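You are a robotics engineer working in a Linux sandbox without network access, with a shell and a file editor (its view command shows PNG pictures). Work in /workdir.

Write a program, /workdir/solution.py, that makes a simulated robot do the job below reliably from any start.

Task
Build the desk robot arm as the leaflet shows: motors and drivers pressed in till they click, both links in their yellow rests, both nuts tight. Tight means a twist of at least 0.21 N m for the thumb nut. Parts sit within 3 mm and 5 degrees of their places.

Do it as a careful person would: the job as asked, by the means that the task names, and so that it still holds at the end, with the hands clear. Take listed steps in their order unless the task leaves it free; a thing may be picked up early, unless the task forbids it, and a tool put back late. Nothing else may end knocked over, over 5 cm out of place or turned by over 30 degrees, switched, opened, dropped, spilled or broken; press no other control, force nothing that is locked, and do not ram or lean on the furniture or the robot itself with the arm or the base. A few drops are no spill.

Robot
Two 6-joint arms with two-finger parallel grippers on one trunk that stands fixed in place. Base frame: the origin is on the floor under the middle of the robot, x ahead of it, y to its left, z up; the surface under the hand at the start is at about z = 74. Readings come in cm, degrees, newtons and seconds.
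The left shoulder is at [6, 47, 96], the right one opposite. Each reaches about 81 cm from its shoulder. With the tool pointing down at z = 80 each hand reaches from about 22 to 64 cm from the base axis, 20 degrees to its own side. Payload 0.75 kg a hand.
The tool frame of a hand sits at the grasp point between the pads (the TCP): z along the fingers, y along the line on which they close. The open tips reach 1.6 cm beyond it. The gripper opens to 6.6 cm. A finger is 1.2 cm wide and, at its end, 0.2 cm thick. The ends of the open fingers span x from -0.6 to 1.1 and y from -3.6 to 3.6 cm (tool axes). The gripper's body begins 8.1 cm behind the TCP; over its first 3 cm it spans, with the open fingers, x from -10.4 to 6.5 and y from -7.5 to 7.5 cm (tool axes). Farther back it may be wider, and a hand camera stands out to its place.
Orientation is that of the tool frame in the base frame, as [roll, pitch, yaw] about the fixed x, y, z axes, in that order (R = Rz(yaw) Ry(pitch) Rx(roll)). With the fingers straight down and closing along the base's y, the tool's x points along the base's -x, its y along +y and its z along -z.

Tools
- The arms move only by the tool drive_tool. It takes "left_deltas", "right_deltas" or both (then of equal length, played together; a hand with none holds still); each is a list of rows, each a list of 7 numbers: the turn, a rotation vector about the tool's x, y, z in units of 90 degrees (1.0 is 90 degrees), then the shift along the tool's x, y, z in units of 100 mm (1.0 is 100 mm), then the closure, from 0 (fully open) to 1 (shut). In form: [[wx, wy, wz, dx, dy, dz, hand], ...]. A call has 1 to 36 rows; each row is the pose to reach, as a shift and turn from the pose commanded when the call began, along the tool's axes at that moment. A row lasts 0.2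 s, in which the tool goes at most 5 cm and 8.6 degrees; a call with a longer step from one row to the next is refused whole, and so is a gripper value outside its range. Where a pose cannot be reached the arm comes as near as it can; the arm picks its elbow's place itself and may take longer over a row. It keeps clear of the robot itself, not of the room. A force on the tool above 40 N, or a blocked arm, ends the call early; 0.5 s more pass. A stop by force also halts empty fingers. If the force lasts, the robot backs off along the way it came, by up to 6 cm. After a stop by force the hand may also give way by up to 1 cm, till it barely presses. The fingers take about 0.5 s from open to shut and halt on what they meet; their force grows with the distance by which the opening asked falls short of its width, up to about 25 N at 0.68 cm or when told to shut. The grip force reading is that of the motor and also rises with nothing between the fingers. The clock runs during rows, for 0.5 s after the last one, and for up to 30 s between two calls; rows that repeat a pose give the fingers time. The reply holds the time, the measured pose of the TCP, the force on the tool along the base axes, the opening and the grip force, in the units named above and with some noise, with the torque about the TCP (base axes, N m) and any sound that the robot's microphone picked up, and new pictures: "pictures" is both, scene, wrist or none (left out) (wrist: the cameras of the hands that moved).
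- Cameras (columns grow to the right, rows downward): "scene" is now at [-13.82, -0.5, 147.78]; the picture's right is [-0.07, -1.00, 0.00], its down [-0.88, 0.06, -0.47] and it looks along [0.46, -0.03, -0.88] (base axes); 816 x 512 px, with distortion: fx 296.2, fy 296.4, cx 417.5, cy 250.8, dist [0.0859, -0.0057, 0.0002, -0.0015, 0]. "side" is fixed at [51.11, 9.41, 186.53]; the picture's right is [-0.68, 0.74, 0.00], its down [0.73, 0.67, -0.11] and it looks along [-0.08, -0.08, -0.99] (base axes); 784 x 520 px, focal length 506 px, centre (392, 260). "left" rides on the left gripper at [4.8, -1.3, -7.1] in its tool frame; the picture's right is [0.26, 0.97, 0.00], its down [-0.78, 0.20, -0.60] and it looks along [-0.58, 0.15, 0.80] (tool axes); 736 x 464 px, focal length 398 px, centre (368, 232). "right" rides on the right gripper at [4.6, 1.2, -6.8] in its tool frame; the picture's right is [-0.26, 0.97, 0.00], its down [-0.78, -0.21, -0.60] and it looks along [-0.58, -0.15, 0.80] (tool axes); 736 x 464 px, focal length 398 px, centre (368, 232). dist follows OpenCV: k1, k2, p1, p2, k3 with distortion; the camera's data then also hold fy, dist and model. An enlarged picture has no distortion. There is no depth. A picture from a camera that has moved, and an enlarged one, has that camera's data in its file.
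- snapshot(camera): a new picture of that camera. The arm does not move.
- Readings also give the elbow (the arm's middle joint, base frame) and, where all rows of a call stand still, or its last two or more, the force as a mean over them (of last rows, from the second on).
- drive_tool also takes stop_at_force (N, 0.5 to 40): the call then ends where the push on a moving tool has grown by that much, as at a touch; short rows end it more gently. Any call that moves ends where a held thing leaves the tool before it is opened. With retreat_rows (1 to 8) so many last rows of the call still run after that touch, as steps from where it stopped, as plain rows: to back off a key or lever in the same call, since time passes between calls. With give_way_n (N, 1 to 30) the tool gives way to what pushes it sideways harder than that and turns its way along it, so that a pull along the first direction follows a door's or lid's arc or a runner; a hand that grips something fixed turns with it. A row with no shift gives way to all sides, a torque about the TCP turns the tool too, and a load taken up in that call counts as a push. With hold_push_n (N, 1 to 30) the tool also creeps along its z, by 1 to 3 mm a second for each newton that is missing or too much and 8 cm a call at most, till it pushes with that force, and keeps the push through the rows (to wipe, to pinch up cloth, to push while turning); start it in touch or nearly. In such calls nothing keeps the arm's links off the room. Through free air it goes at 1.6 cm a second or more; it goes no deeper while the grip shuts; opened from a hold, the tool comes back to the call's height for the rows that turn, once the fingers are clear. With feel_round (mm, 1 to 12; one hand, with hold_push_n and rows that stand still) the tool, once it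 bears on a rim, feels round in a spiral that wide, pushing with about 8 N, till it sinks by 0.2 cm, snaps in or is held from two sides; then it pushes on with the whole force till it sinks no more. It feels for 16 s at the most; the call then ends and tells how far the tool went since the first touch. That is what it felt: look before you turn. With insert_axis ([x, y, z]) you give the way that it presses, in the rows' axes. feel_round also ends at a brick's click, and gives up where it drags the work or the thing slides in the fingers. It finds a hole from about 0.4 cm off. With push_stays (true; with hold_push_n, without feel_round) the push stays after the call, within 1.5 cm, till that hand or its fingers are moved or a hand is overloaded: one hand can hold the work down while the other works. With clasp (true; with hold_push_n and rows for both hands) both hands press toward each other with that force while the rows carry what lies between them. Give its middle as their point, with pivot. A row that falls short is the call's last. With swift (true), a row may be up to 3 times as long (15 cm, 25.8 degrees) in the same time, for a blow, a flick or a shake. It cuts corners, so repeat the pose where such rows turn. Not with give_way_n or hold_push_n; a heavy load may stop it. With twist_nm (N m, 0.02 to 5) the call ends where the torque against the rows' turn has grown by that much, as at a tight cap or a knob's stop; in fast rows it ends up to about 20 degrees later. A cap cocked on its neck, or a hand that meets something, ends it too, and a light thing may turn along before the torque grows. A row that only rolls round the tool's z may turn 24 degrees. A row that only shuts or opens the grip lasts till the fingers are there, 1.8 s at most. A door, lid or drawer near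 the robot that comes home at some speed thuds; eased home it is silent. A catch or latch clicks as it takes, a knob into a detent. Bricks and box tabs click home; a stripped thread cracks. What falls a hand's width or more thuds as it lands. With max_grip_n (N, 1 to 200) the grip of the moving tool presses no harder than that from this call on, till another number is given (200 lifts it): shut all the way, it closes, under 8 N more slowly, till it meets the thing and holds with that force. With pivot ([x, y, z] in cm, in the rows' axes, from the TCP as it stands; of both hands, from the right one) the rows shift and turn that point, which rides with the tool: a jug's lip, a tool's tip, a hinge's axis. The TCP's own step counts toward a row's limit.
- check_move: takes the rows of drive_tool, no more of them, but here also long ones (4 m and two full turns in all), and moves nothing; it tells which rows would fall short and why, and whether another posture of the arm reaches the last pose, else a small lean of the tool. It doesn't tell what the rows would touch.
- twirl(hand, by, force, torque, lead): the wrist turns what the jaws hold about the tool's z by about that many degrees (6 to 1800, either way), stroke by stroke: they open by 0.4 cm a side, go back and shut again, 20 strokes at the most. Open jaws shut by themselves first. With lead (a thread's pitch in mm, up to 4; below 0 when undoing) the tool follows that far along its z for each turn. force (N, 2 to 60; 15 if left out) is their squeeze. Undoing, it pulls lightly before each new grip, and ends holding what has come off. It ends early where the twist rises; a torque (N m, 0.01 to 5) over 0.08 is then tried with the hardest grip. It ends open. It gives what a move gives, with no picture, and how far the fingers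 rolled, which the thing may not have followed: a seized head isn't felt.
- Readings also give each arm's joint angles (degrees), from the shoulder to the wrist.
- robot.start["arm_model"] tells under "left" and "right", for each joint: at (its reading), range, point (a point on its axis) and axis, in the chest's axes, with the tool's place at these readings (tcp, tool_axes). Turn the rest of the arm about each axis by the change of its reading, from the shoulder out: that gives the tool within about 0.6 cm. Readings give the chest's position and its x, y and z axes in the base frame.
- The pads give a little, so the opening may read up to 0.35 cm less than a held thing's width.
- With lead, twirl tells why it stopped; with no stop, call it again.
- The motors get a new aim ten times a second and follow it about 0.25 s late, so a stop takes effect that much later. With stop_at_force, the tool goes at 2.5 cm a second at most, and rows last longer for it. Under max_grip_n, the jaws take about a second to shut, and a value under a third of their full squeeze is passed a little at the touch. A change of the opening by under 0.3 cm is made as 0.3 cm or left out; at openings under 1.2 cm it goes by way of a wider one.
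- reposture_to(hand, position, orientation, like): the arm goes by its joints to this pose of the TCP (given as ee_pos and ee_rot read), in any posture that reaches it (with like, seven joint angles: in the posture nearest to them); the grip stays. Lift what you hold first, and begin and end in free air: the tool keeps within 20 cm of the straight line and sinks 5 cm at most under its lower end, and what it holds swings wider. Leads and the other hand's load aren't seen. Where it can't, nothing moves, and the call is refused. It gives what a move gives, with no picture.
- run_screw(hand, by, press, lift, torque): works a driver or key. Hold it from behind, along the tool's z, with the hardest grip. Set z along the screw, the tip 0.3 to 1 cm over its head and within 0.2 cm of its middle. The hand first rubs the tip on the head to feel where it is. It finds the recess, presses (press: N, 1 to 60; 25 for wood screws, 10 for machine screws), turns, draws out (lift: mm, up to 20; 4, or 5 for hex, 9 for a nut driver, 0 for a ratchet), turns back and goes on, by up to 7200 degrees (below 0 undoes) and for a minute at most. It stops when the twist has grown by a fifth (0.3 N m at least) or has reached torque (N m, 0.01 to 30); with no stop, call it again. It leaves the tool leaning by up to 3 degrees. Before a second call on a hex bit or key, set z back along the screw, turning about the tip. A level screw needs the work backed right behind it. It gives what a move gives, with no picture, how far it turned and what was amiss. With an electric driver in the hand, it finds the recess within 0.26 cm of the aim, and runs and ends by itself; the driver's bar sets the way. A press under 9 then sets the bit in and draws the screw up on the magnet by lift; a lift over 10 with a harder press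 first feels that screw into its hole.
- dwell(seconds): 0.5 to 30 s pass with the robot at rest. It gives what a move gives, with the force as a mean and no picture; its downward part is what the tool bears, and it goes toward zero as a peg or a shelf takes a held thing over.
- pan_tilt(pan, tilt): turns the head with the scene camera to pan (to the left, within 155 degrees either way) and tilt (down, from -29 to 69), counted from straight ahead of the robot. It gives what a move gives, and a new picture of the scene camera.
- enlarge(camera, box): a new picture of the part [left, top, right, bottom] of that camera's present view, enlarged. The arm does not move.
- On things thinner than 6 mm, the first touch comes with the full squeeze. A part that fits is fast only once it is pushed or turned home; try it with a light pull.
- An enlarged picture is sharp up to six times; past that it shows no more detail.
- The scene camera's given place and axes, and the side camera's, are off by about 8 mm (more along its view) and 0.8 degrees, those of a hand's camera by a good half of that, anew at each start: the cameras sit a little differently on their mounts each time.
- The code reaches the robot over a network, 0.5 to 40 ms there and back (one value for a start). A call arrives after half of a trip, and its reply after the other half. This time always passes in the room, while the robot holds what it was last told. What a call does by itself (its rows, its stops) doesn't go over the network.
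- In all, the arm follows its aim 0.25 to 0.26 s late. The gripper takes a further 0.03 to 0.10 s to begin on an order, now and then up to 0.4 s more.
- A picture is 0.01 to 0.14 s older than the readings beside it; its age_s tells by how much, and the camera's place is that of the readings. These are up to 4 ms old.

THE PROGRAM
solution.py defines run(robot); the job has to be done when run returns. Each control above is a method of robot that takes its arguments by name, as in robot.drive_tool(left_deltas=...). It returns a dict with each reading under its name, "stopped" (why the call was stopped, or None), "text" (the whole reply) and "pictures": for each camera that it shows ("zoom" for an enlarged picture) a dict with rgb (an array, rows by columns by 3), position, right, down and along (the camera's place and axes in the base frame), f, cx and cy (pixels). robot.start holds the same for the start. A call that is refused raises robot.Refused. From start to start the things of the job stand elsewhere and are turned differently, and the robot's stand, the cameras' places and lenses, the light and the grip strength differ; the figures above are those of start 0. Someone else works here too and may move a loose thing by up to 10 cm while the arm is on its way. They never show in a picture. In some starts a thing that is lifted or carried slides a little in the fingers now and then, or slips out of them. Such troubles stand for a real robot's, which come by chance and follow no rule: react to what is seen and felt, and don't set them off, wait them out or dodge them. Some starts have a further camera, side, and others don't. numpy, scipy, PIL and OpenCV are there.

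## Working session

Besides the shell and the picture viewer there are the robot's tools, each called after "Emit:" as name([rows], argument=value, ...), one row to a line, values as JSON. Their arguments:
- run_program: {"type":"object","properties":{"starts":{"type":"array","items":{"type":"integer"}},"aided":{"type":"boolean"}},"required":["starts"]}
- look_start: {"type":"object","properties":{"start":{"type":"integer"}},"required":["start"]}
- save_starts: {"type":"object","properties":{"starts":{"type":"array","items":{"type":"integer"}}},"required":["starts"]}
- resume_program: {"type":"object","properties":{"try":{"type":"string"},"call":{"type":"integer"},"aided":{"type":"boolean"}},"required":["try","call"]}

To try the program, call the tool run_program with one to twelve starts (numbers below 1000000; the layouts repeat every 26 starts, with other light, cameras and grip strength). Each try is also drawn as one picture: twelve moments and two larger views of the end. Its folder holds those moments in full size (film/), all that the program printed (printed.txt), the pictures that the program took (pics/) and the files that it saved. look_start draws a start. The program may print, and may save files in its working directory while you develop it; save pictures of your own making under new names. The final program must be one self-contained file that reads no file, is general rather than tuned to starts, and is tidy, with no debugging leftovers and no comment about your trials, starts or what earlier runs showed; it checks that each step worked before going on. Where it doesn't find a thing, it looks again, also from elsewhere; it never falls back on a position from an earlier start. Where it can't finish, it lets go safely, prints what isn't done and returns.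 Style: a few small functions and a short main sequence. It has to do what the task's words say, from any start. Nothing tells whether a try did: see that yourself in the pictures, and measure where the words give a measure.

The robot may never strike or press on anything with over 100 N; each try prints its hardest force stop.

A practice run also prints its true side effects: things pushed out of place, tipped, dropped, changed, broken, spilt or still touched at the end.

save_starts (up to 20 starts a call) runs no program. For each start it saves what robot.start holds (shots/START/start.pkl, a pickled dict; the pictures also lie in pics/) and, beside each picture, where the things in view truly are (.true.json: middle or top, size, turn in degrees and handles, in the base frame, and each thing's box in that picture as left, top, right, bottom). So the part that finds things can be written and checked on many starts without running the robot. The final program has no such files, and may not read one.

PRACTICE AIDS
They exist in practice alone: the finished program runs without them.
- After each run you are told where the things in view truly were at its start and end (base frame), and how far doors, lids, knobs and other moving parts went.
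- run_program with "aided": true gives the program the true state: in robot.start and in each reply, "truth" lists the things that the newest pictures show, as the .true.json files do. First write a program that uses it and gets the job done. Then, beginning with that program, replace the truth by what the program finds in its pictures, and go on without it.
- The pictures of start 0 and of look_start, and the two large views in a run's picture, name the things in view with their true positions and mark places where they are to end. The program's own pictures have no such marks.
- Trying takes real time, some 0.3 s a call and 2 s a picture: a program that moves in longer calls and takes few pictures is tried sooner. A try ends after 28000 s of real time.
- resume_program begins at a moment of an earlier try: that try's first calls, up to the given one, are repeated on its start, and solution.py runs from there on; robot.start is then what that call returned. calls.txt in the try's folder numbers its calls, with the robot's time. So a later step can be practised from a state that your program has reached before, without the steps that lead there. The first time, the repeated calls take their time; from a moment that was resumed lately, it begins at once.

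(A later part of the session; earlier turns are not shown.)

```bash
cd /workdir; ls; wc -l src/*.py exp/*.py dev/*.py
```

```text
__pycache__
dev
exp
pics
runs
shots
solution.py
src
start0
   66 src/a_geom.py
  172 src/b_edges.py
  156 src/c_models.py
  140 src/d_arm.py
   69 src/e_calib.py
   26 exp/common.py
   20 exp/drag.py
   48 exp/parts.py
    6 dev/build.py
   77 dev/fitparts.py
   12 dev/grid.py
   61 dev/id_base.py
   52 dev/id_finger.py
  142 dev/ident.py
   17 dev/kin.py
   16 dev/layouts.py
   23 dev/lib.py
   35 dev/lib0.py
   15 dev/mont.py
   16 dev/rm.py
 1169 total
```

```bash
cd /workdir; cat src/a_geom.py src/b_edges.py
```

```text
from collections import namedtuple

import cv2
import numpy as np
from scipy.optimize import least_squares
from scipy.spatial import ConvexHull
from scipy.spatial.transform import Rotation

RAD = np.pi / 180
X, Y, UP = np.eye(3)
DOWN = np.diag([-1.0, 1.0, -1.0])
TABLE = 74.0


def turn(axis, degrees):
    return cv2.Rodrigues(np.asarray(axis, float) * degrees * RAD)[0]


def pose(place=(0, 0, 0), yaw=0.0, axes=None):
    T = np.eye(4)
    T[:3, :3] = turn(UP, yaw) if axes is None else axes
    T[:3, 3] = place
    return T


def inv(T):
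    return pose(-T[:3, :3].T @ T[:3, 3], axes=T[:3, :3].T)


def apply(T, points):
    return np.asarray(points, float) @ T[:3, :3].T + T[:3, 3]


def twist(v):
    """The pose for a shift v[:3] (cm) and a rotation vector v[3:] (radians)."""
    return pose(v[:3], axes=cv2.Rodrigues(np.array(v[3:], float))[0])


def untwist(T):
    return np.r_[T[:3, 3], Rotation.from_matrix(T[:3, :3]).as_rotvec()]


def unit(v):
    v = np.asarray(v, float)
    return v / np.maximum(np.linalg.norm(v, axis=-1, keepdims=True), 1e-9)


def wrap(angle, period=360.0):
    return (angle + period / 2) % period - period / 2


def yaw_of(T):
    return np.degrees(np.arctan2(T[1, 0], T[0, 0]))


def lean_of(T):
    return np.degrees(np.arccos(np.clip(T[2, 2], -1, 1)))


def ring(r, z, n=24, at=(0, 0), start=0.0):
    a = np.radians(start + np.arange(n) * 360 / n)
    return np.c_[at[0] + r * np.cos(a), at[1] + r * np.sin(a), np.full(n, z)]


def rect(x, y, z, at=(0, 0)):
    return np.array([[at[0] + i * x / 2, at[1] + j * y / 2, z] for i, j in ((1, 1), (-1, 1), (-1, -1), (1, -1))])
# ---------------------------------------------------------------- fitting shapes to pictures

class Shape:
    """Edges to look for in a picture, and the convex lumps that hide them and take up room."""

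    def __init__(self):
        self.edges = np.zeros((0, 7))
        self.lumps = []
        self.faces = []

    def add(self, points, tangents, radius=0.0):
        self.edges = np.r_[self.edges, np.c_[points, tangents, np.broadcast_to(radius, len(points))]]

    def line(self, a, b, n, radius=0.0):
        """A straight edge or, with a radius, one outline of a rod about that line."""
        a, b = np.array(a, float), np.array(b, float)
        along = (np.arange(n)[:, None] + 0.8) / (n + 0.6)
        self.add(a + along * (b - a), np.tile(unit(b - a), (n, 1)), radius)

    def loop(self, corners, step, radius=0.0):
        for a, b in zip(corners, np.roll(corners, -1, 0)):
            self.line(a, b, int(np.ceil(np.linalg.norm(b - a) / step)), radius)

    def circle(self, r, z, n, at=(0, 0)):
        self.add(ring(r, z, n, at), ring(1, 0, n, start=90))

    def sides(self, r, low, high, n, at=(0, 0)):
        self.line((*at, low), (*at, high), n, r)
        self.line((*at, high), (*at, low), n, r)

    def lump(self, *corners):
        corners = np.vstack(corners)
        self.lumps.append(corners)
        self.faces.append(np.unique(ConvexHull(corners).equations.round(5), axis=0))

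    def drum(self, r, low, high, at=(0, 0), top=None):
        self.lump(ring(r, low, 24, at), ring(top or r, high, 24, at))

    def join(self, other, T, edges=True):
        if edges:
            self.add(apply(T, other.edges[:, :3]), other.edges[:, 3:6] @ T[:3, :3].T, other.edges[:, 6])
        self.lumps += [apply(T, lump) for lump in other.lumps]
        self.faces += [faces @ inv(T) for faces in other.faces]
        return self

    def hides(self, eye, points, slack=0.03):
        hidden = np.zeros(len(points), bool)
        for faces in self.faces:
            near = faces[:, :3] @ eye + faces[:, 3] + slack
            far = points @ faces[:, :3].T + faces[:, 3] + slack
            cut = near / (near - far + 1e-12)
            enter = np.where((near > 0) & (far <= 0), cut, 0).max(1)
            leave = np.where((near <= 0) & (far > 0), cut, 1).min(1)
            hidden |= (enter < leave) & ~((near > 0) & (far > 0)).any(1)
        return hidden


def sample(image, pixels):
    grid = (pixels.reshape(len(pixels), -1, 2) - 0.5).astype(np.float32)
    values = cv2.remap(image, grid[..., 0], grid[..., 1], cv2.INTER_LINEAR, borderMode=cv2.BORDER_REPLICATE)
    return values.reshape(*pixels.shape[:-1], -1)


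def camera_pose(picture):
    axes = np.array([picture["right"], picture["down"], picture["along"]], float).T
    return pose(picture["position"], axes=Rotation.from_matrix(axes).as_matrix())


class View:
    """A picture with the pose of its camera and a mask of the pixels that are not to be used."""

    def __init__(self, picture, camera):
        self.rgb = np.asarray(picture["rgb"], np.float32)
        self.rgb = self.rgb * np.float32(140 / max(np.percentile(self.rgb[::4, ::4], 75), 20))
        self.smooth = cv2.GaussianBlur(self.rgb, (0, 0), 0.7)
        self.focal = float(picture["f"])
        self.centre = np.array([picture["cx"], picture["cy"]], float)
        self.camera = camera
        self.mask = np.zeros(self.rgb.shape[:2], np.uint8)
        self.fields = {}

    def project(self, points):
        local = apply(inv(self.camera), points)
        return self.centre + self.focal * local[..., :2] / np.maximum(local[..., 2:], 0.3)

    def cover(self, shape, T, margin=4):
        for lump in shape.lumps:
            hull = cv2.convexHull(self.project(apply(T, lump)).round().astype(np.int32))
            cv2.fillConvexPoly(self.mask, hull, 1)
            cv2.polylines(self.mask, [hull], True, 1, 2 * margin)

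    def shows(self, pixels):
        size = np.array(self.mask.shape[::-1])
        column, row = np.moveaxis(np.clip(pixels, 0, size - 1).astype(int), -1, 0)
        return ((pixels > 3) & (pixels < size - 3)).all(-1) & (self.mask[row, column] == 0)

    def outline(self, shape, T):
        """The edge points that should show: in the shape's frame, as pixels, and their normals there."""
        eye = apply(inv(T), self.camera[:3, 3])
        points, tangents, radius = np.split(shape.edges, [3, 6], 1)
        sight = np.cross(np.cross(tangents, points - eye), tangents)
        sine = np.clip(radius / np.linalg.norm(sight, axis=1, keepdims=True), -1, 1)
        points = points + radius * (np.sqrt(1 - sine ** 2) * np.cross(unit(sight), tangents) - sine * unit(sight))
        pixels = self.project(apply(T, points))
        keep = self.shows(pixels)
        keep[keep] = ~shape.hides(eye, points[keep])
        points, pixels = points[keep], pixels[keep]
        along = unit(self.project(apply(T, points + 1e-3 * tangents[keep])) - pixels)
        return points, pixels, along[:, ::-1] * [-1, 1]

    def field(self, blur):
        """How strongly, and in which direction, an edge runs near each pixel."""
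        if blur not in self.fields:
            image = cv2.GaussianBlur(self.rgb, (0, 0), 1.0)
            x, y = cv2.Sobel(image, -1, 1, 0) / 8, cv2.Sobel(image, -1, 0, 1) / 8
            field = np.dstack([(x * x - y * y).mean(2), 2 * (x * y).mean(2)])
            field /= (x * x + y * y).mean(2)[..., None] + 16
            self.fields[blur] = cv2.GaussianBlur(field * (self.mask == 0)[..., None], (0, 0), blur)
        return self.fields[blur]

    def nearest_edges(self, pixels, normals, reach):
        """How far along each normal the likeliest edge lies, and whether there is one."""
        steps = np.arange(-reach - 1, reach + 1.01, 0.5)
        across = (normals[:, ::-1] * [1, -1])[:, None, None] * np.array([[-1.2], [0], [1.2]])
        profile = sample(self.smooth, (pixels[:, None] + steps[:, None] * normals[:, None])[:, :, None] + across).mean(2)
        slope = np.linalg.norm(profile[:, 2:] - profile[:, :-2], axis=2) / np.sqrt(3)
        before, peak, after, steps = slope[:, :-2], slope[:, 1:-1], slope[:, 2:], steps[2:-2]
        score = ((peak > before) & (peak >= after) & (peak > 2.5)) * np.sqrt(peak) * np.exp(-1.4 * (steps / reach) ** 2)
        best = np.arange(len(pixels)), score.argmax(1)
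        bend = np.minimum(before[best] - 2 * peak[best] + after[best], -1e-6)
        return steps[best[1]] + 0.25 * (before[best] - after[best]) / bend, score[best] > 0


def slide(view, shape, T, reach, blur=1.5, step=2):
    """The score and pose after the shift across the picture that lays the shape best on its edges."""
    points, pixels, normals = view.outline(shape, T)
    if len(points) < 12:
        return 0.0, T
    steps = np.arange(-(reach // step), reach // step + 1) * step
    shifts = np.stack(np.meshgrid(steps, steps), -1).reshape(-1, 2)
    doubled = np.c_[normals[:, 0] ** 2 - normals[:, 1] ** 2, 2 * normals[:, 0] * normals[:, 1]]
    scores = np.einsum("psk,pk->s", sample(view.field(blur), pixels[:, None] + shifts), doubled) / (len(points) + 12)
    depth = apply(inv(view.camera) @ T, points)[:, 2].mean()
    return scores.max(), pose(view.camera[:3, :2] @ shifts[scores.argmax()] * depth / view.focal) @ T


Fit = namedtuple("Fit", "pose share count information")


def refine(views, shape, T, spread, prior=None, reaches=(8, 6, 4, 3, 2, 2)):
    """Fit the pose to the edges. It may differ from prior by about spread (cm and degrees, own axes)."""
    prior = T if prior is None else prior
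    stiffness = np.diag(1 / (np.array(spread) * [1, 1, 1, RAD, RAD, RAD]) ** 2)
    for reach in reaches:
        rows, misses, count = [np.zeros((0, 6))], [np.zeros(0)], 0
        for view in views:
            points, pixels, normals = view.outline(shape, T)
            if len(points):
                offsets, found = view.nearest_edges(pixels, normals, reach)
                seen = inv(view.camera) @ T
                local = apply(seen, points)
                pull = np.c_[normals, -(normals * local[:, :2]).sum(1) / local[:, 2]] * view.focal / local[:, 2:] @ seen[:3, :3]
                rows.append(np.c_[pull, np.cross(points, pull)][found])
                misses.append(offsets[found])
                count += len(points)
        rows, misses = np.vstack(rows), np.concatenate(misses)
        step, drift = np.zeros(6), untwist(inv(prior) @ T)
        for _ in range(6):
            weighted = rows.T / (1 + (4 * (misses - rows @ step) / reach) ** 2) ** 1.5
            step = np.linalg.solve(weighted @ rows + stiffness, weighted @ misses - stiffness @ drift)
        T = T @ twist(step)
    return Fit(T, (abs(misses - rows @ step) < 1).sum() / max(count, 12), count, weighted @ rows + stiffness)
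```

```bash
cd /workdir; cat src/c_models.py src/d_arm.py
```

```text
# ---------------------------------------------------------------- the kit and the hand (cm)

def socket(x, y, low, high, wall):
    shape = Shape()
    for a, b in zip(rect(x, y, low), np.roll(rect(x, y, low), 1, 0)):
        outer = np.array([a, b])
        inner = outer - np.sign(outer) * [wall, wall, 0]
        shape.lump(outer, inner, outer + UP * (high - low), inner + UP * (high - low - 0.25))
    shape.loop(rect(x, y, high), 0.4)
    return shape


def rest(height):
    shape = Shape()
    shape.loop(rect(1.2, 4.39, -0.545), 0.45)
    shape.lump(rect(1.2, 4.39, -0.545), rect(1.2, 4.39, 0))
    shape.lump(rect(1.0, 1.2, 1.5 - height), rect(1.0, 1.2, -0.545))
    for i in (-1, 1):
        shape.line((0.6 * i, -1.85, 0), (0.6 * i, 1.85, 0), 8)
        shape.line((-0.6, 2.195 * i, 0.86), (0.6, 2.195 * i, 0.86), 3)
        shape.lump(rect(1.2, 0.35, 0, (0, 2.02 * i)), rect(1.2, 0.15, 0.86, (0, 2.12 * i)))
        for j in (-1, 1):
            shape.line((0.6 * j, 2.195 * i, -0.545), (0.6 * j, 2.195 * i, 0.86), 3)
    return shape


def base_shape():
    shape, post, cup = Shape(), (-8.49, -3.0), (11.36, -2.5)
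    shape.loop(rect(28.79, 12.79, 0.877), 0.7, 0.605)
    shape.lump(rect(30, 14, 0.1), rect(30, 14, 1.12), rect(29.27, 13.27, 1.48))
    shape.loop(rect(9.51, 3.96, 1.56, (1.38, -4.6)), 0.45)
    shape.circle(1.835, 3.92, 40, post)
    shape.circle(1.865, 1.48, 30, post)
    shape.sides(1.865, 1.48, 3.92, 6, post)
    shape.drum(1.835, 1.48, 3.92, post)
    shape.sides(0.49, 3.92, 8.08, 10, post)
    shape.drum(0.49, 3.92, 8.08, post)
    shape.drum(0.38, 8.08, 9.3, post)
    shape.circle(0.3, 9.4, 12, post)
    shape.join(socket(3.5, 3.5, 1.48, 1.98, 0.27), pose((-12.11, -3.0, 0)))
    shape.loop(rect(2.96, 2.96, 1.73, (-12.11, -3.0)), 0.4)
    for x in (-1.21, 3.97):
        shape.join(socket(2.28, 2.87, 1.56, 2.23, 0.3), pose((x, -4.6, 0)))
        shape.loop(rect(2.28, 2.87, 1.56, (x, -4.6)), 0.45)
        shape.loop(rect(1.68, 2.27, 1.56, (x, -4.6)), 0.45)
    for r, z in ((1.75, 1.83), (1.75, 1.48), (1.33, 1.48)):
        shape.circle(r, z, 24, cup)
    outer, inner = ring(1.75, 1.48, 12, cup), ring(1.33, 1.48, 12, cup)
    for i in range(12):
        wall = np.array([outer[i], outer[i - 1], inner[i], inner[i - 1]])
        shape.lump(wall, wall + 0.35 * UP)
    shape.join(rest(4.85), pose((0.88, 2.29, 4.85), 30))
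    return shape.join(rest(8.38), pose((8.37, -0.88, 8.38), -30))


def fingers(opening):
    """The two fingers in the tool frame."""
    shape = Shape()
    sections = ((1.62, 0.795, -0.205, 0, 0.165), (-2.5, 1.625, -1.695, 0.415, 1.985),
                (-3.4, 2.6, -2.1, 0.5, 2.45), (-6, 2.9, -3, 0.7, 2.7))
    for side in (1, -1):
        tip, middle, knee, root = (np.array([[x, side * (opening / 2 + y), z] for x, y in
                                             ((front, inner), (back, inner), (back, outer), (front, outer))])
                                   for z, front, back, inner, outer in sections)
        shape.line(tip[0], tip[1], 8)
        shape.line(tip[0], tip[3], 2)
        shape.line(tip[1], middle[1], 16)
        shape.line(tip[3], middle[3], 16)
        shape.lump(tip, middle)
        shape.lump(middle, knee, root)
    return shape


def turned(circles, drums):
    """A round part from its rims (radius, height) and its drums (radius, from, to; a cone with a top radius)."""
    shape = Shape()
    for r, z in circles:
        shape.circle(r, z, int(14 + 16 * r))
    for r, low, high, *top in drums:
        shape.drum(r, low, high, (0, 0), *top)
        if not top:
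            shape.sides(r, low, high, int(2 + 3 * (high - low)))
    return shape


def gear(teeth, root, tip, hub, top, bore):
    shape = turned([(hub - 0.05, top), (bore, top), (hub, 0.8)], [(hub, 0.8, top)])
    shape.drum(tip, 0, 0.8)
    for k in range(teeth):
        for side in (-1, 1):
            flank = np.c_[np.linspace(root, tip, 3), side * np.array([0.165, 0.145, 0.06]), [0.8] * 3]
            flank = apply(pose(yaw=k * 360 / teeth), flank)
            shape.line(flank[0], flank[1], 1)
            shape.line(flank[1], flank[2], 1)
    return shape


def motor(top):
    shape = turned([(1.1, top + 0.22), (0.17, top + 1.7)], [(0.25, top + 0.3, top + 1.6)])
    shape.drum(1.05, top, top + 0.22)
    shape.lump(rect(2.72, 2.72, 0.05), rect(2.72, 2.72, top - 0.05))
    for side, z in ((2.7, top - 0.06), (2.77, top - 0.51), (2.73, 0.55), (2.79, 0.11)):
        shape.loop(rect(side, side, z), 0.4)
    for x, y, _ in rect(2.32, 2.32, 0):
        shape.sides(0.23, 0.7, top - 0.7, 4, (x, y))
    return shape


def driver():
    shape = Shape()
    for x, y, low, high in ((1.58, 2.18, 0.02, 0.84), (1.8, 2.4, 0.84, 0.98), (1.26, 1.8, 0.98, 2.4)):
        shape.lump(rect(x, y, low), rect(x, y, high))
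        shape.loop(rect(x, y, high if x < 1.5 else low), 0.25)
        if high - low > 0.5:
            for corner in rect(x, y, low + 0.1):
                shape.line(corner, corner + (high - low - 0.2) * UP, 3)
    shape.loop(rect(1.8, 2.4, 0.98), 0.3)
    return shape


def link(length):
    """A link with its hexagon at the origin and its other end on the x axis."""
    shape, arc = Shape(), ring(1, 0, 28, start=90)[:15]
    for z in (0.01, 1.36):
        for side, x in ((1, 0), (-1, length)):
            shape.add(side * 1.78 * arc + (x, 0, z), np.cross(UP, arc))
            shape.line((0, side * 1.78, z), (length, side * 1.78, z), 26)
    shape.lump(*(side * 1.78 * arc + (x, 0, z) for side, x in ((1, 0), (-1, length)) for z in (0, 1.36)))
    shape.loop(ring(1.13, 2.1, 6), 0.3)
    shape.loop(ring(1.13, 1.38, 6), 0.4)
    shape.lump(ring(1.13, 2.1, 6), ring(1.13, 1.38, 6))
    shape.circle(0.52, 2.1, 18)
    return shape


def upper_link():
    post = turned([(1.5, 2.75), (1.59, 1.4), (0.3, 8.0)], [(1.59, 1.4, 2.72), (0.49, 2.75, 6.7), (0.39, 6.8, 7.9)])
    shape = link(12).join(post, pose((12, 0, 0)))
    shape.loop(rect(2.97, 2.97, 1.66, (8.39, 0)), 0.4)
    return shape.join(socket(3.44, 3.44, 1.4, 1.88, 0.25), pose((8.39, 0, 0)))


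def forearm():
    shape = link(11)
    shape.circle(0.84, 1.4, 26, (11, 0))
    return shape


def block():
    shape = Shape()
    shape.loop(rect(5, 5, 3.1), 0.5)
    shape.loop(rect(5, 5, 0), 0.5)
    shape.lump(rect(5, 5, 0), rect(5, 5, 3.1))
    for corner in rect(5, 5, 0):
        shape.line(corner, corner + 3.1 * UP, 5)
    return shape
# ---------------------------------------------------------------- the arms

class Arm:
    """One arm. Its poses are true ones: the readings, corrected by the offsets that calibrate() finds."""

    PLAY = np.array([0.15, 1.1, 0.35, 0.12, 0.2, 0.13])

    def __init__(self, robot, side):
        self.robot, self.side = robot, side
        model = robot.start["arm_model"][side]
        shoulder, elbow, wrist, tcp = np.array([*(model["point"][i] for i in (1, 3, 5)), model["tcp"]])
        self.shoulder = shoulder + np.round(robot.start["chest position"], 1)
        self.upper, self.fore, self.hand = np.linalg.norm([elbow - shoulder, wrist - elbow, tcp - wrist], axis=1)
        bend = np.degrees(np.arccos((elbow - shoulder)[2] / self.upper)) - model["at"][1]
        self.limits = np.array(model["range"])[[0, 1, 3, 4, 5, 6]] + np.array([[0, bend, -bend, 0, 0, 0]]).T
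        self.offsets, self.slack, self.lead = np.zeros((3, 6))
        self.closure, self.held = 0.0, None
        self.read(robot.start)
        self.mount = self.given_mount = inv(self.tool) @ camera_pose(robot.start["pictures"][side])

    def forward(self, q):
        plane = turn(UP, q[0])
        fore = plane @ turn(Y, q[1] + q[2])
        axes = fore @ turn(UP, q[3]) @ turn(Y, q[4]) @ turn(UP, q[5])
        upper = plane @ turn(Y, q[1])[:, 2]
        return pose(self.shoulder + self.upper * upper + self.fore * fore[:, 2] + self.hand * axes[:, 2], axes=axes)

    def inverse(self, T):
        x, y, z = T[:3, 3] - self.hand * T[:3, 2] - self.shoulder
        cosine = (x * x + y * y + z * z - self.upper ** 2 - self.fore ** 2) / (2 * self.upper * self.fore)
        waist, elbow = np.arctan2(y, x), np.arccos(np.clip(cosine, -1, 1))
        lift = np.arctan2(np.hypot(x, y), z) - np.arctan2(self.fore * np.sin(elbow), self.upper + self.fore * np.cos(elbow))
        R = (turn(UP, waist / RAD) @ turn(Y, (lift + elbow) / RAD)).T @ T[:3, :3]
        return np.degrees([waist, lift, elbow, np.arctan2(R[1, 2], R[0, 2]), np.arccos(R[2, 2]), np.arctan2(R[2, 1], -R[2, 0])])

    def leeway(self, T):
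        """By how many degrees the joints stay clear of their ends and of a stretched elbow or wrist."""
        q = self.inverse(T) - self.offsets
        return min(self.limits[1, 1] - q[1], q[2] - 14, q[2] + self.offsets[2] - 14, q[4] - 12,
                   self.limits[4, 1] - q[4], 120 - abs(q[3]), self.limits[5, 1] - 3 - abs(q[5]))

    def read(self, reply):
        self.reply = reply
        axes = Rotation.from_euler("xyz", reply[self.side + "_ee_rot"], degrees=True).as_matrix()
        self.joints = self.inverse(pose(reply[self.side + "_ee_pos"], axes=axes))
        self.opening = reply[self.side + "_opening"]

    @property
    def tool(self):
        return self.forward(self.joints + self.offsets)

    def rows(self, path):
        """The rows for these poses. Each joint is led by the lag that its friction gives it."""
        start = aim = self.forward(self.joints + self.lead)
        before, rows = self.joints + self.lead - self.slack, []
        for T in path:
            q = self.inverse(T) - self.offsets
            self.slack = np.clip(self.slack + (q - before) * self.PLAY / 0.04, -self.PLAY, self.PLAY)
            for aim in self.line(aim, self.forward(q + self.slack), 4.1):
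                step = untwist(inv(start) @ aim)
                rows.append([*map(float, step[3:] / (90 * RAD)), *map(float, step[:3] / 10), self.closure])
            before = q
        return rows, before + self.slack

    def drive(self, rows, aim, touching=False, **options):
        """Run the rows and note how far the command now leads the joints; in touch, that is what presses."""
        self.read(self.robot.drive_tool(**{self.side + "_deltas": rows}, pictures="none", **options))
        self.lead = aim - self.joints
        if self.reply["stopped"] or "hold_push_n" in options:
            self.slack, self.lead = np.zeros((2, 6))
        elif not touching:
            self.slack = self.lead = np.clip(self.lead, -self.PLAY, self.PLAY)
        return self.reply["stopped"]

    def line(self, a, b, pace):
        shift, spin = b[:3, 3] - a[:3, 3], Rotation.from_matrix(a[:3, :3].T @ b[:3, :3]).as_rotvec(degrees=True)
        n = int(max(np.linalg.norm(shift) / pace, np.linalg.norm(spin) / (2 * pace))) + 1
        return [pose(a[:3, 3] + shift * i / n, axes=a[:3, :3] @ turn(spin, i / n)) for i in range(1, n + 1)]

    def sweep(self, a, b, pace):
        """Poses from a to b along which the wrist goes straight and the hand turns as its joints allow."""
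        p, q = self.inverse(a), self.inverse(b)
        wrists = [T[:3, 3] - self.hand * T[:3, 2] for T in (a, b)]
        leans = [Rotation.from_matrix((turn(UP, j[0]) @ DOWN).T @ T[:3, :3] @ turn(UP, -j[5])).as_rotvec() for T, j in ((a, p), (b, q))]
        for n in range(1, 200):
            path = []
            for k in np.arange(n + 1) / n:
                wrist = wrists[0] + k * (wrists[1] - wrists[0])
                waist = np.degrees(np.arctan2(*(wrist - self.shoulder)[1::-1]))
                axes = turn(UP, waist) @ DOWN @ turn(leans[0] + k * (leans[1] - leans[0]), 1 / RAD) @ turn(UP, p[5] + k * (q[5] - p[5]))
                path.append(pose(wrist + self.hand * axes[:, 2], axes=axes))
            if all(len(self.line(u, v, pace)) == 1 for u, v in zip(path, path[1:])):
                return path[1:]

    def follow(self, path, **options):
        for first in range(0, len(path), 18):
            if self.drive(*self.rows(path[first:first + 18]), **options):
                break
        return self.reply["stopped"]

    def move(self, goal, pace=2.0, **options):
        return self.follow(self.line(self.forward(self.joints + self.lead - self.slack + self.offsets), goal, pace), **options)

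    def miss(self, goal):
        error = untwist(inv(self.tool) @ goal)
        return np.linalg.norm(error[:3]) + 4 * np.linalg.norm(error[3:])

    def settle(self, goal, within=0.15):
        for _ in range(5):
            if self.miss(goal) < within:
                break
            self.move(goal, 0.7)

    def grip(self, opening, **options):
        self.closure = float(np.clip(1 - opening / 6.6, 0, 1))
        self.drive([[0, 0, 0, 0, 0, 0, self.closure]] * 2, self.joints + self.lead, **options)

    def look(self):
        """A new view of the hand's camera, with the fingers masked."""
        aim = self.joints + self.lead
        self.read(self.robot.dwell(seconds=0.5))
        picture = self.robot.snapshot(camera=self.side)["pictures"][self.side]
        self.joints = self.inverse(camera_pose(picture) @ inv(self.given_mount))
        self.lead = aim - self.joints
        view = View(picture, self.tool @ self.mount)
        view.cover(fingers(self.opening), self.tool)
        return view

    def find_mount(self, picture):
        """Correct the camera's place on the hand by where the fingers show."""
        shape, spread = fingers(self.opening), (0.5, 0.5, 0.5, 0.25, 0.25, 0.25)
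        dark = View(picture, np.eye(4))
        dark.rgb, dark.smooth = np.clip(dark.rgb, 40, 110), np.clip(dark.smooth, 40, 110)
        given = inv(self.mount)
        T = max((slide(dark, shape, pose(unit(given[:3, 3]) * d) @ given, 90, 3, 3) for d in np.arange(-2.1, 2.2, 0.3)),
                key=lambda found: found[0])[1]
        T = refine([dark], shape, T, spread, given, (8, 6, 4)).pose
        fit = refine([View(picture, np.eye(4))], shape, T, spread, given, (3, 2, 2))
        self.mount = inv(fit.pose)
        return fit
```

```bash
cd /workdir; cat src/e_calib.py exp/common.py exp/drag.py; cat dev/lib.py dev/build.py dev/rm.py
```

```text
SIGHT = []
FREE = (3, 3, 3, 6, 6, 6)


def upright(place, yaw=0.0, lean=0.0):
    """A tool pose whose camera looks toward yaw, with the fingers leaning that way from straight down."""
    return pose(place, axes=turn(UP, yaw) @ turn(Y, -lean) @ DOWN)


def bearing_to(arm, place):
    return np.degrees(np.arctan2(place[1] - arm.shoulder[1], place[0] - arm.shoulder[0]))


def fit_arms(arms, sightings, base):
    """Find the joint offsets and camera mounts with which all sightings show one base lying on the table."""
    mounts = [arm.mount for arm in arms]

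    def placed(x):
        return pose((*x[:2], TABLE), x[2])

    def misses(x):
        errors = [(x[:3] - [*base[:2, 3], yaw_of(base)]) / 10]
        for arm, mount, own in zip(arms, mounts, x[3:].reshape(-1, 12)):
            errors += [own[:6] / 3, own[6:9] / 0.03, own[9:] / 0.004]
            for _, joints, fit in (s for s in sightings if s[0] is arm):
                seen = inv(arm.forward(joints + own[:6]) @ mount @ twist(own[6:])) @ placed(x)
                doubt = 0.25 * np.linalg.inv(fit.information) + np.diag([0.03] * 3 + [0.0015] * 3) ** 2
                errors.append(np.linalg.solve(np.linalg.cholesky(doubt), untwist(inv(fit.pose) @ seen)))
        return np.concatenate(errors)

    guess = np.r_[base[:2, 3], yaw_of(base), np.concatenate([np.r_[arm.offsets, np.zeros(6)] for arm in arms])]
    result = least_squares(misses, guess, loss="soft_l1", f_scale=2, x_scale="jac")
    for arm, own in zip(arms, result.x[3:].reshape(-1, 12)):
        arm.offsets = own[:6]
    return placed(result.x), result.x[3:].reshape(-1, 12)[:, 6:], result.fun


def sight_base(view, shape, guess):
    starts = [slide(view, shape, pose(UP * lift) @ guess @ pose(yaw=yaw), 72, 2.5, 3)
              for yaw in (-8, -4, 0, 4, 8) for lift in (-1, 1)]
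    starts.sort(key=lambda found: -found[0])
    fits = [refine([view], shape, T, FREE, reaches=(14, 10, 8, 6, 4, 3, 2, 2)) for _, T in starts[:4]]
    return max(fits, key=lambda fit: fit.share)


def calibrate(arms, base, park):
    shape, sightings = base_shape(), []
    for arm in arms:
        toward = bearing_to(arm, base[:3, 3])
        for roll, height, lean in ((0, 17, 0), (-55, 15, 0), (55, 15, 0), (0, 15, 22), (30, 24, -12), (-30, 24, 10)):
            goal = upright((0, 0, 0), toward + roll, lean)
            ray = (goal @ arm.mount)[:3, 2]
            eye = base[:3, 3] + ray * (height + 7) / ray[2]
            goal[:3, 3] = eye - (goal @ arm.mount)[:3, 3]
            for _ in range(25):
                goal[:2, 3] += unit(arm.shoulder[:2] - goal[:2, 3]) * (arm.leeway(goal) < 6)
            arm.follow(arm.sweep(arm.tool, goal, 3.2))
            view = arm.look()
            fit = sight_base(view, shape, base)
            print(arm.side, round(fit.share, 2), fit.count, end="; ")
            if fit.share > 0.55 and fit.count > 150:
                sightings.append((arm, arm.joints, fit._replace(pose=inv(view.camera) @ fit.pose)))
                base, tweaks, errors = fit_arms(arms, sightings, base)
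        park(arm)
    SIGHT.extend((a.side, j, tuple(f), a.mount) for a, j, f in sightings)
    for arm, tweak in zip(arms, tweaks):
        arm.mount = arm.mount @ twist(tweak)
    print("\nrms", np.sqrt((errors ** 2).mean()).round(2), [arm.offsets.round(1) for arm in arms], tweaks.round(3))
    return base
import pickle, time, signal
def watchdog(seconds):
    def ring_(*a): raise SystemExit('WATCHDOG')
    signal.signal(signal.SIGALRM, ring_); signal.alarm(seconds)
watchdog(900)
np.set_printoptions(precision=2, suppress=True, linewidth=200)
def truth(reply, name):
    return [pose((*t['centre'][:2], t['foot_top_z'][0]), t['yaw'] or 0) for t in reply.get('truth', []) if t['name'] == name]
def park(arm):
    g = np.sign(arm.shoulder[1])
    up = arm.tool.copy(); up[2, 3] = max(up[2, 3], 96)
    if up[2,3] > arm.tool[2,3] + 1 and arm.leeway(up) > 0: arm.move(up, 3)
    arm.follow(arm.sweep(arm.tool, upright((30, 52 * g, 104), 12 * g), 3.2))
def setup(robot):
    arms = [Arm(robot, s) for s in ('left', 'right')]
    for a in arms:
        a.find_mount(robot.start['pictures'][a.side]); park(a)
    base = truth(robot.start, 'arm base')[0]
    b = calibrate(arms, base, park)
    print('base', b[:3, 3], round(yaw_of(b), 2), 'truth', base[:3, 3], round(yaw_of(base), 1))
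    pickle.dump((SIGHT, base, b), open('sight.pkl', 'wb'))
    return arms, b
def say(arm, tag=''):
    r = arm.reply; s = arm.side
    extra = [l for l in r['text'].split('\n') if not l.startswith(('left', 'right', 't:', 'chest', 'head', 'truth'))]
    print(tag, arm.tool[:3, 3], 'F', r[s + '_wrist_force'], 'o', r[s + '_opening'], r[s + '_grip_force'], '|'.join(extra)[:300])
def run(robot):
    arms, base = setup(robot)
    R = base @ pose((0.88, 2.29, 4.85), 30); P = R[:3, 3]
    arm = min(arms, key=lambda a: np.linalg.norm(P - a.shoulder)); b = bearing_to(arm, P)
    yaw = b + wrap(yaw_of(R) - b, 90); across = abs(wrap(yaw - yaw_of(R), 180)) < 45
    tip = P + UP * (-0.6 if across else -1.5)
    mk = lambda l: upright(tip, yaw, l) @ pose((-0.3, 0, -1.3))
    lean = next(l for l in range(0, 48, 3) if arm.leeway(mk(l)) > 2 and arm.leeway(pose(UP * 8) @ mk(l)) > 1)
    print(arm.side, 'lean', lean, 'across', across)
    G = mk(lean); arm.grip(6.6 if across else 3.5)
    arm.follow(arm.sweep(arm.tool, pose(UP * 8) @ G @ pose((0, 0, -5)), 3.2)); arm.move(G @ pose((0, 0, -4))); arm.move(G); arm.settle(G); say(arm, 'at')
    def meas(guess):
        v = arm.look(); f = sight_base(v, base_shape(), guess)
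        print('   base', f.pose[:3, 3], round(yaw_of(f.pose), 1), 'lean', round(lean_of(f.pose), 1), round(f.share, 2), f.count)
    arm.grip(0); say(arm, 'grip'); rel = inv(arm.tool) @ base
    d = np.array([40, 0, 74]) - base[:3, 3]; n = int(np.linalg.norm(d) / 4) + 1
    for k in range(1, n + 1):
        arm.move(pose(d * k / n) @ G, 0.5, touching=True); say(arm, f'drag{k}'); meas(arm.tool @ rel)
    arm.move(arm.tool, 0.5, touching=True); say(arm, 'eased'); g = arm.tool @ rel
    arm.grip(6.6 if across else 3.5); arm.move(pose(UP * 10) @ arm.tool); meas(g); park(arm)
import glob,pickle,json,sys,os,time
for f in sorted(glob.glob('/workdir/src/*.py')): exec(compile(open(f).read(),f,'exec'))
np.set_printoptions(precision=2,suppress=True,linewidth=200)
from PIL import Image
class Fake:
    def __init__(s,n): s.start=pickle.load(open(f'/workdir/shots/{n}/start.pkl','rb'))
def overlay(view,shape,T,k=3,crop=True,R=2,flip=True):
    pts,uv,n=view.outline(shape,T)
    I=cv2.resize(np.clip(view.rgb,0,255).astype(np.uint8),None,fx=k,fy=k,interpolation=cv2.INTER_CUBIC)
    if len(uv)==0: return I[:200,:200]
    off,f=view.nearest_edges(uv,n,R)
    for p,g in zip(uv,f&(abs(off)<1)): cv2.circle(I,(int(p[0]*k-.5),int(p[1]*k-.5)),1,(0,255,255) if g else (255,0,255),-1)
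    if crop:
        m=8 if crop is True else crop
        a=np.maximum((uv.min(0)-m)*k,0).astype(int); b=((uv.max(0)+m)*k).astype(int); I=I[a[1]:b[1],a[0]:b[0]]
    return np.ascontiguousarray(I[::-1,::-1]) if flip else I
def tile(ims,cols=2,out='/tmp/m.png',size=None,labels=None):
    if size: ims=[cv2.resize(i,None,fx=min(size[0]/i.shape[1],size[1]/i.shape[0]),fy=min(size[0]/i.shape[1],size[1]/i.shape[0]),interpolation=cv2.INTER_AREA) for i in ims]
    w=max(i.shape[1] for i in ims); h=max(i.shape[0] for i in ims); M=np.zeros((h*((len(ims)+cols-1)//cols),w*cols,3),np.uint8)
    for k,i in enumerate(ims):
        M[k//cols*h:k//cols*h+i.shape[0],k%cols*w:k%cols*w+i.shape[1]]=i
        if labels: cv2.putText(M,str(labels[k]),(k%cols*w+3,k//cols*h+14),0,0.45,(255,255,0),1)
    Image.fromarray(M).save(out)
import sys,glob
parts=[open(f).read().strip('\n') for f in sorted(glob.glob('/workdir/src/*.py'))]
if len(sys.argv)>1:
    parts=[p for p in parts if '\ndef run(robot)' not in p or len(sys.argv)>2]
    parts+=[open(f'/workdir/exp/{n}.py').read().strip('\n') for n in ['common']+sys.argv[1:2]]
open('/workdir/solution.py','w').write('\n\n\n'.join(parts)+'\n')
import sys,glob,os
from PIL import Image
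sys.path.insert(0,'dev')
from mont import mont
# rm.py run cols scale pattern...  (wrist pictures are turned upright)
run=glob.glob(f'runs/{sys.argv[1]}*')[0]
fs=[]
for p in sys.argv[4:]: fs+=sorted(glob.glob(f'{run}/pics/{p}.png'))
os.makedirs('/tmp/r',exist_ok=True)
o=[]
for f in fs:
    im=Image.open(f)
    if im.size[0]==736: im=im.rotate(180)
    o.append('/tmp/r/'+f.split('/')[-1]); im.save(o[-1])
mont(o,'/tmp/m.png',int(sys.argv[2]),float(sys.argv[3]))
print(len(o))
```

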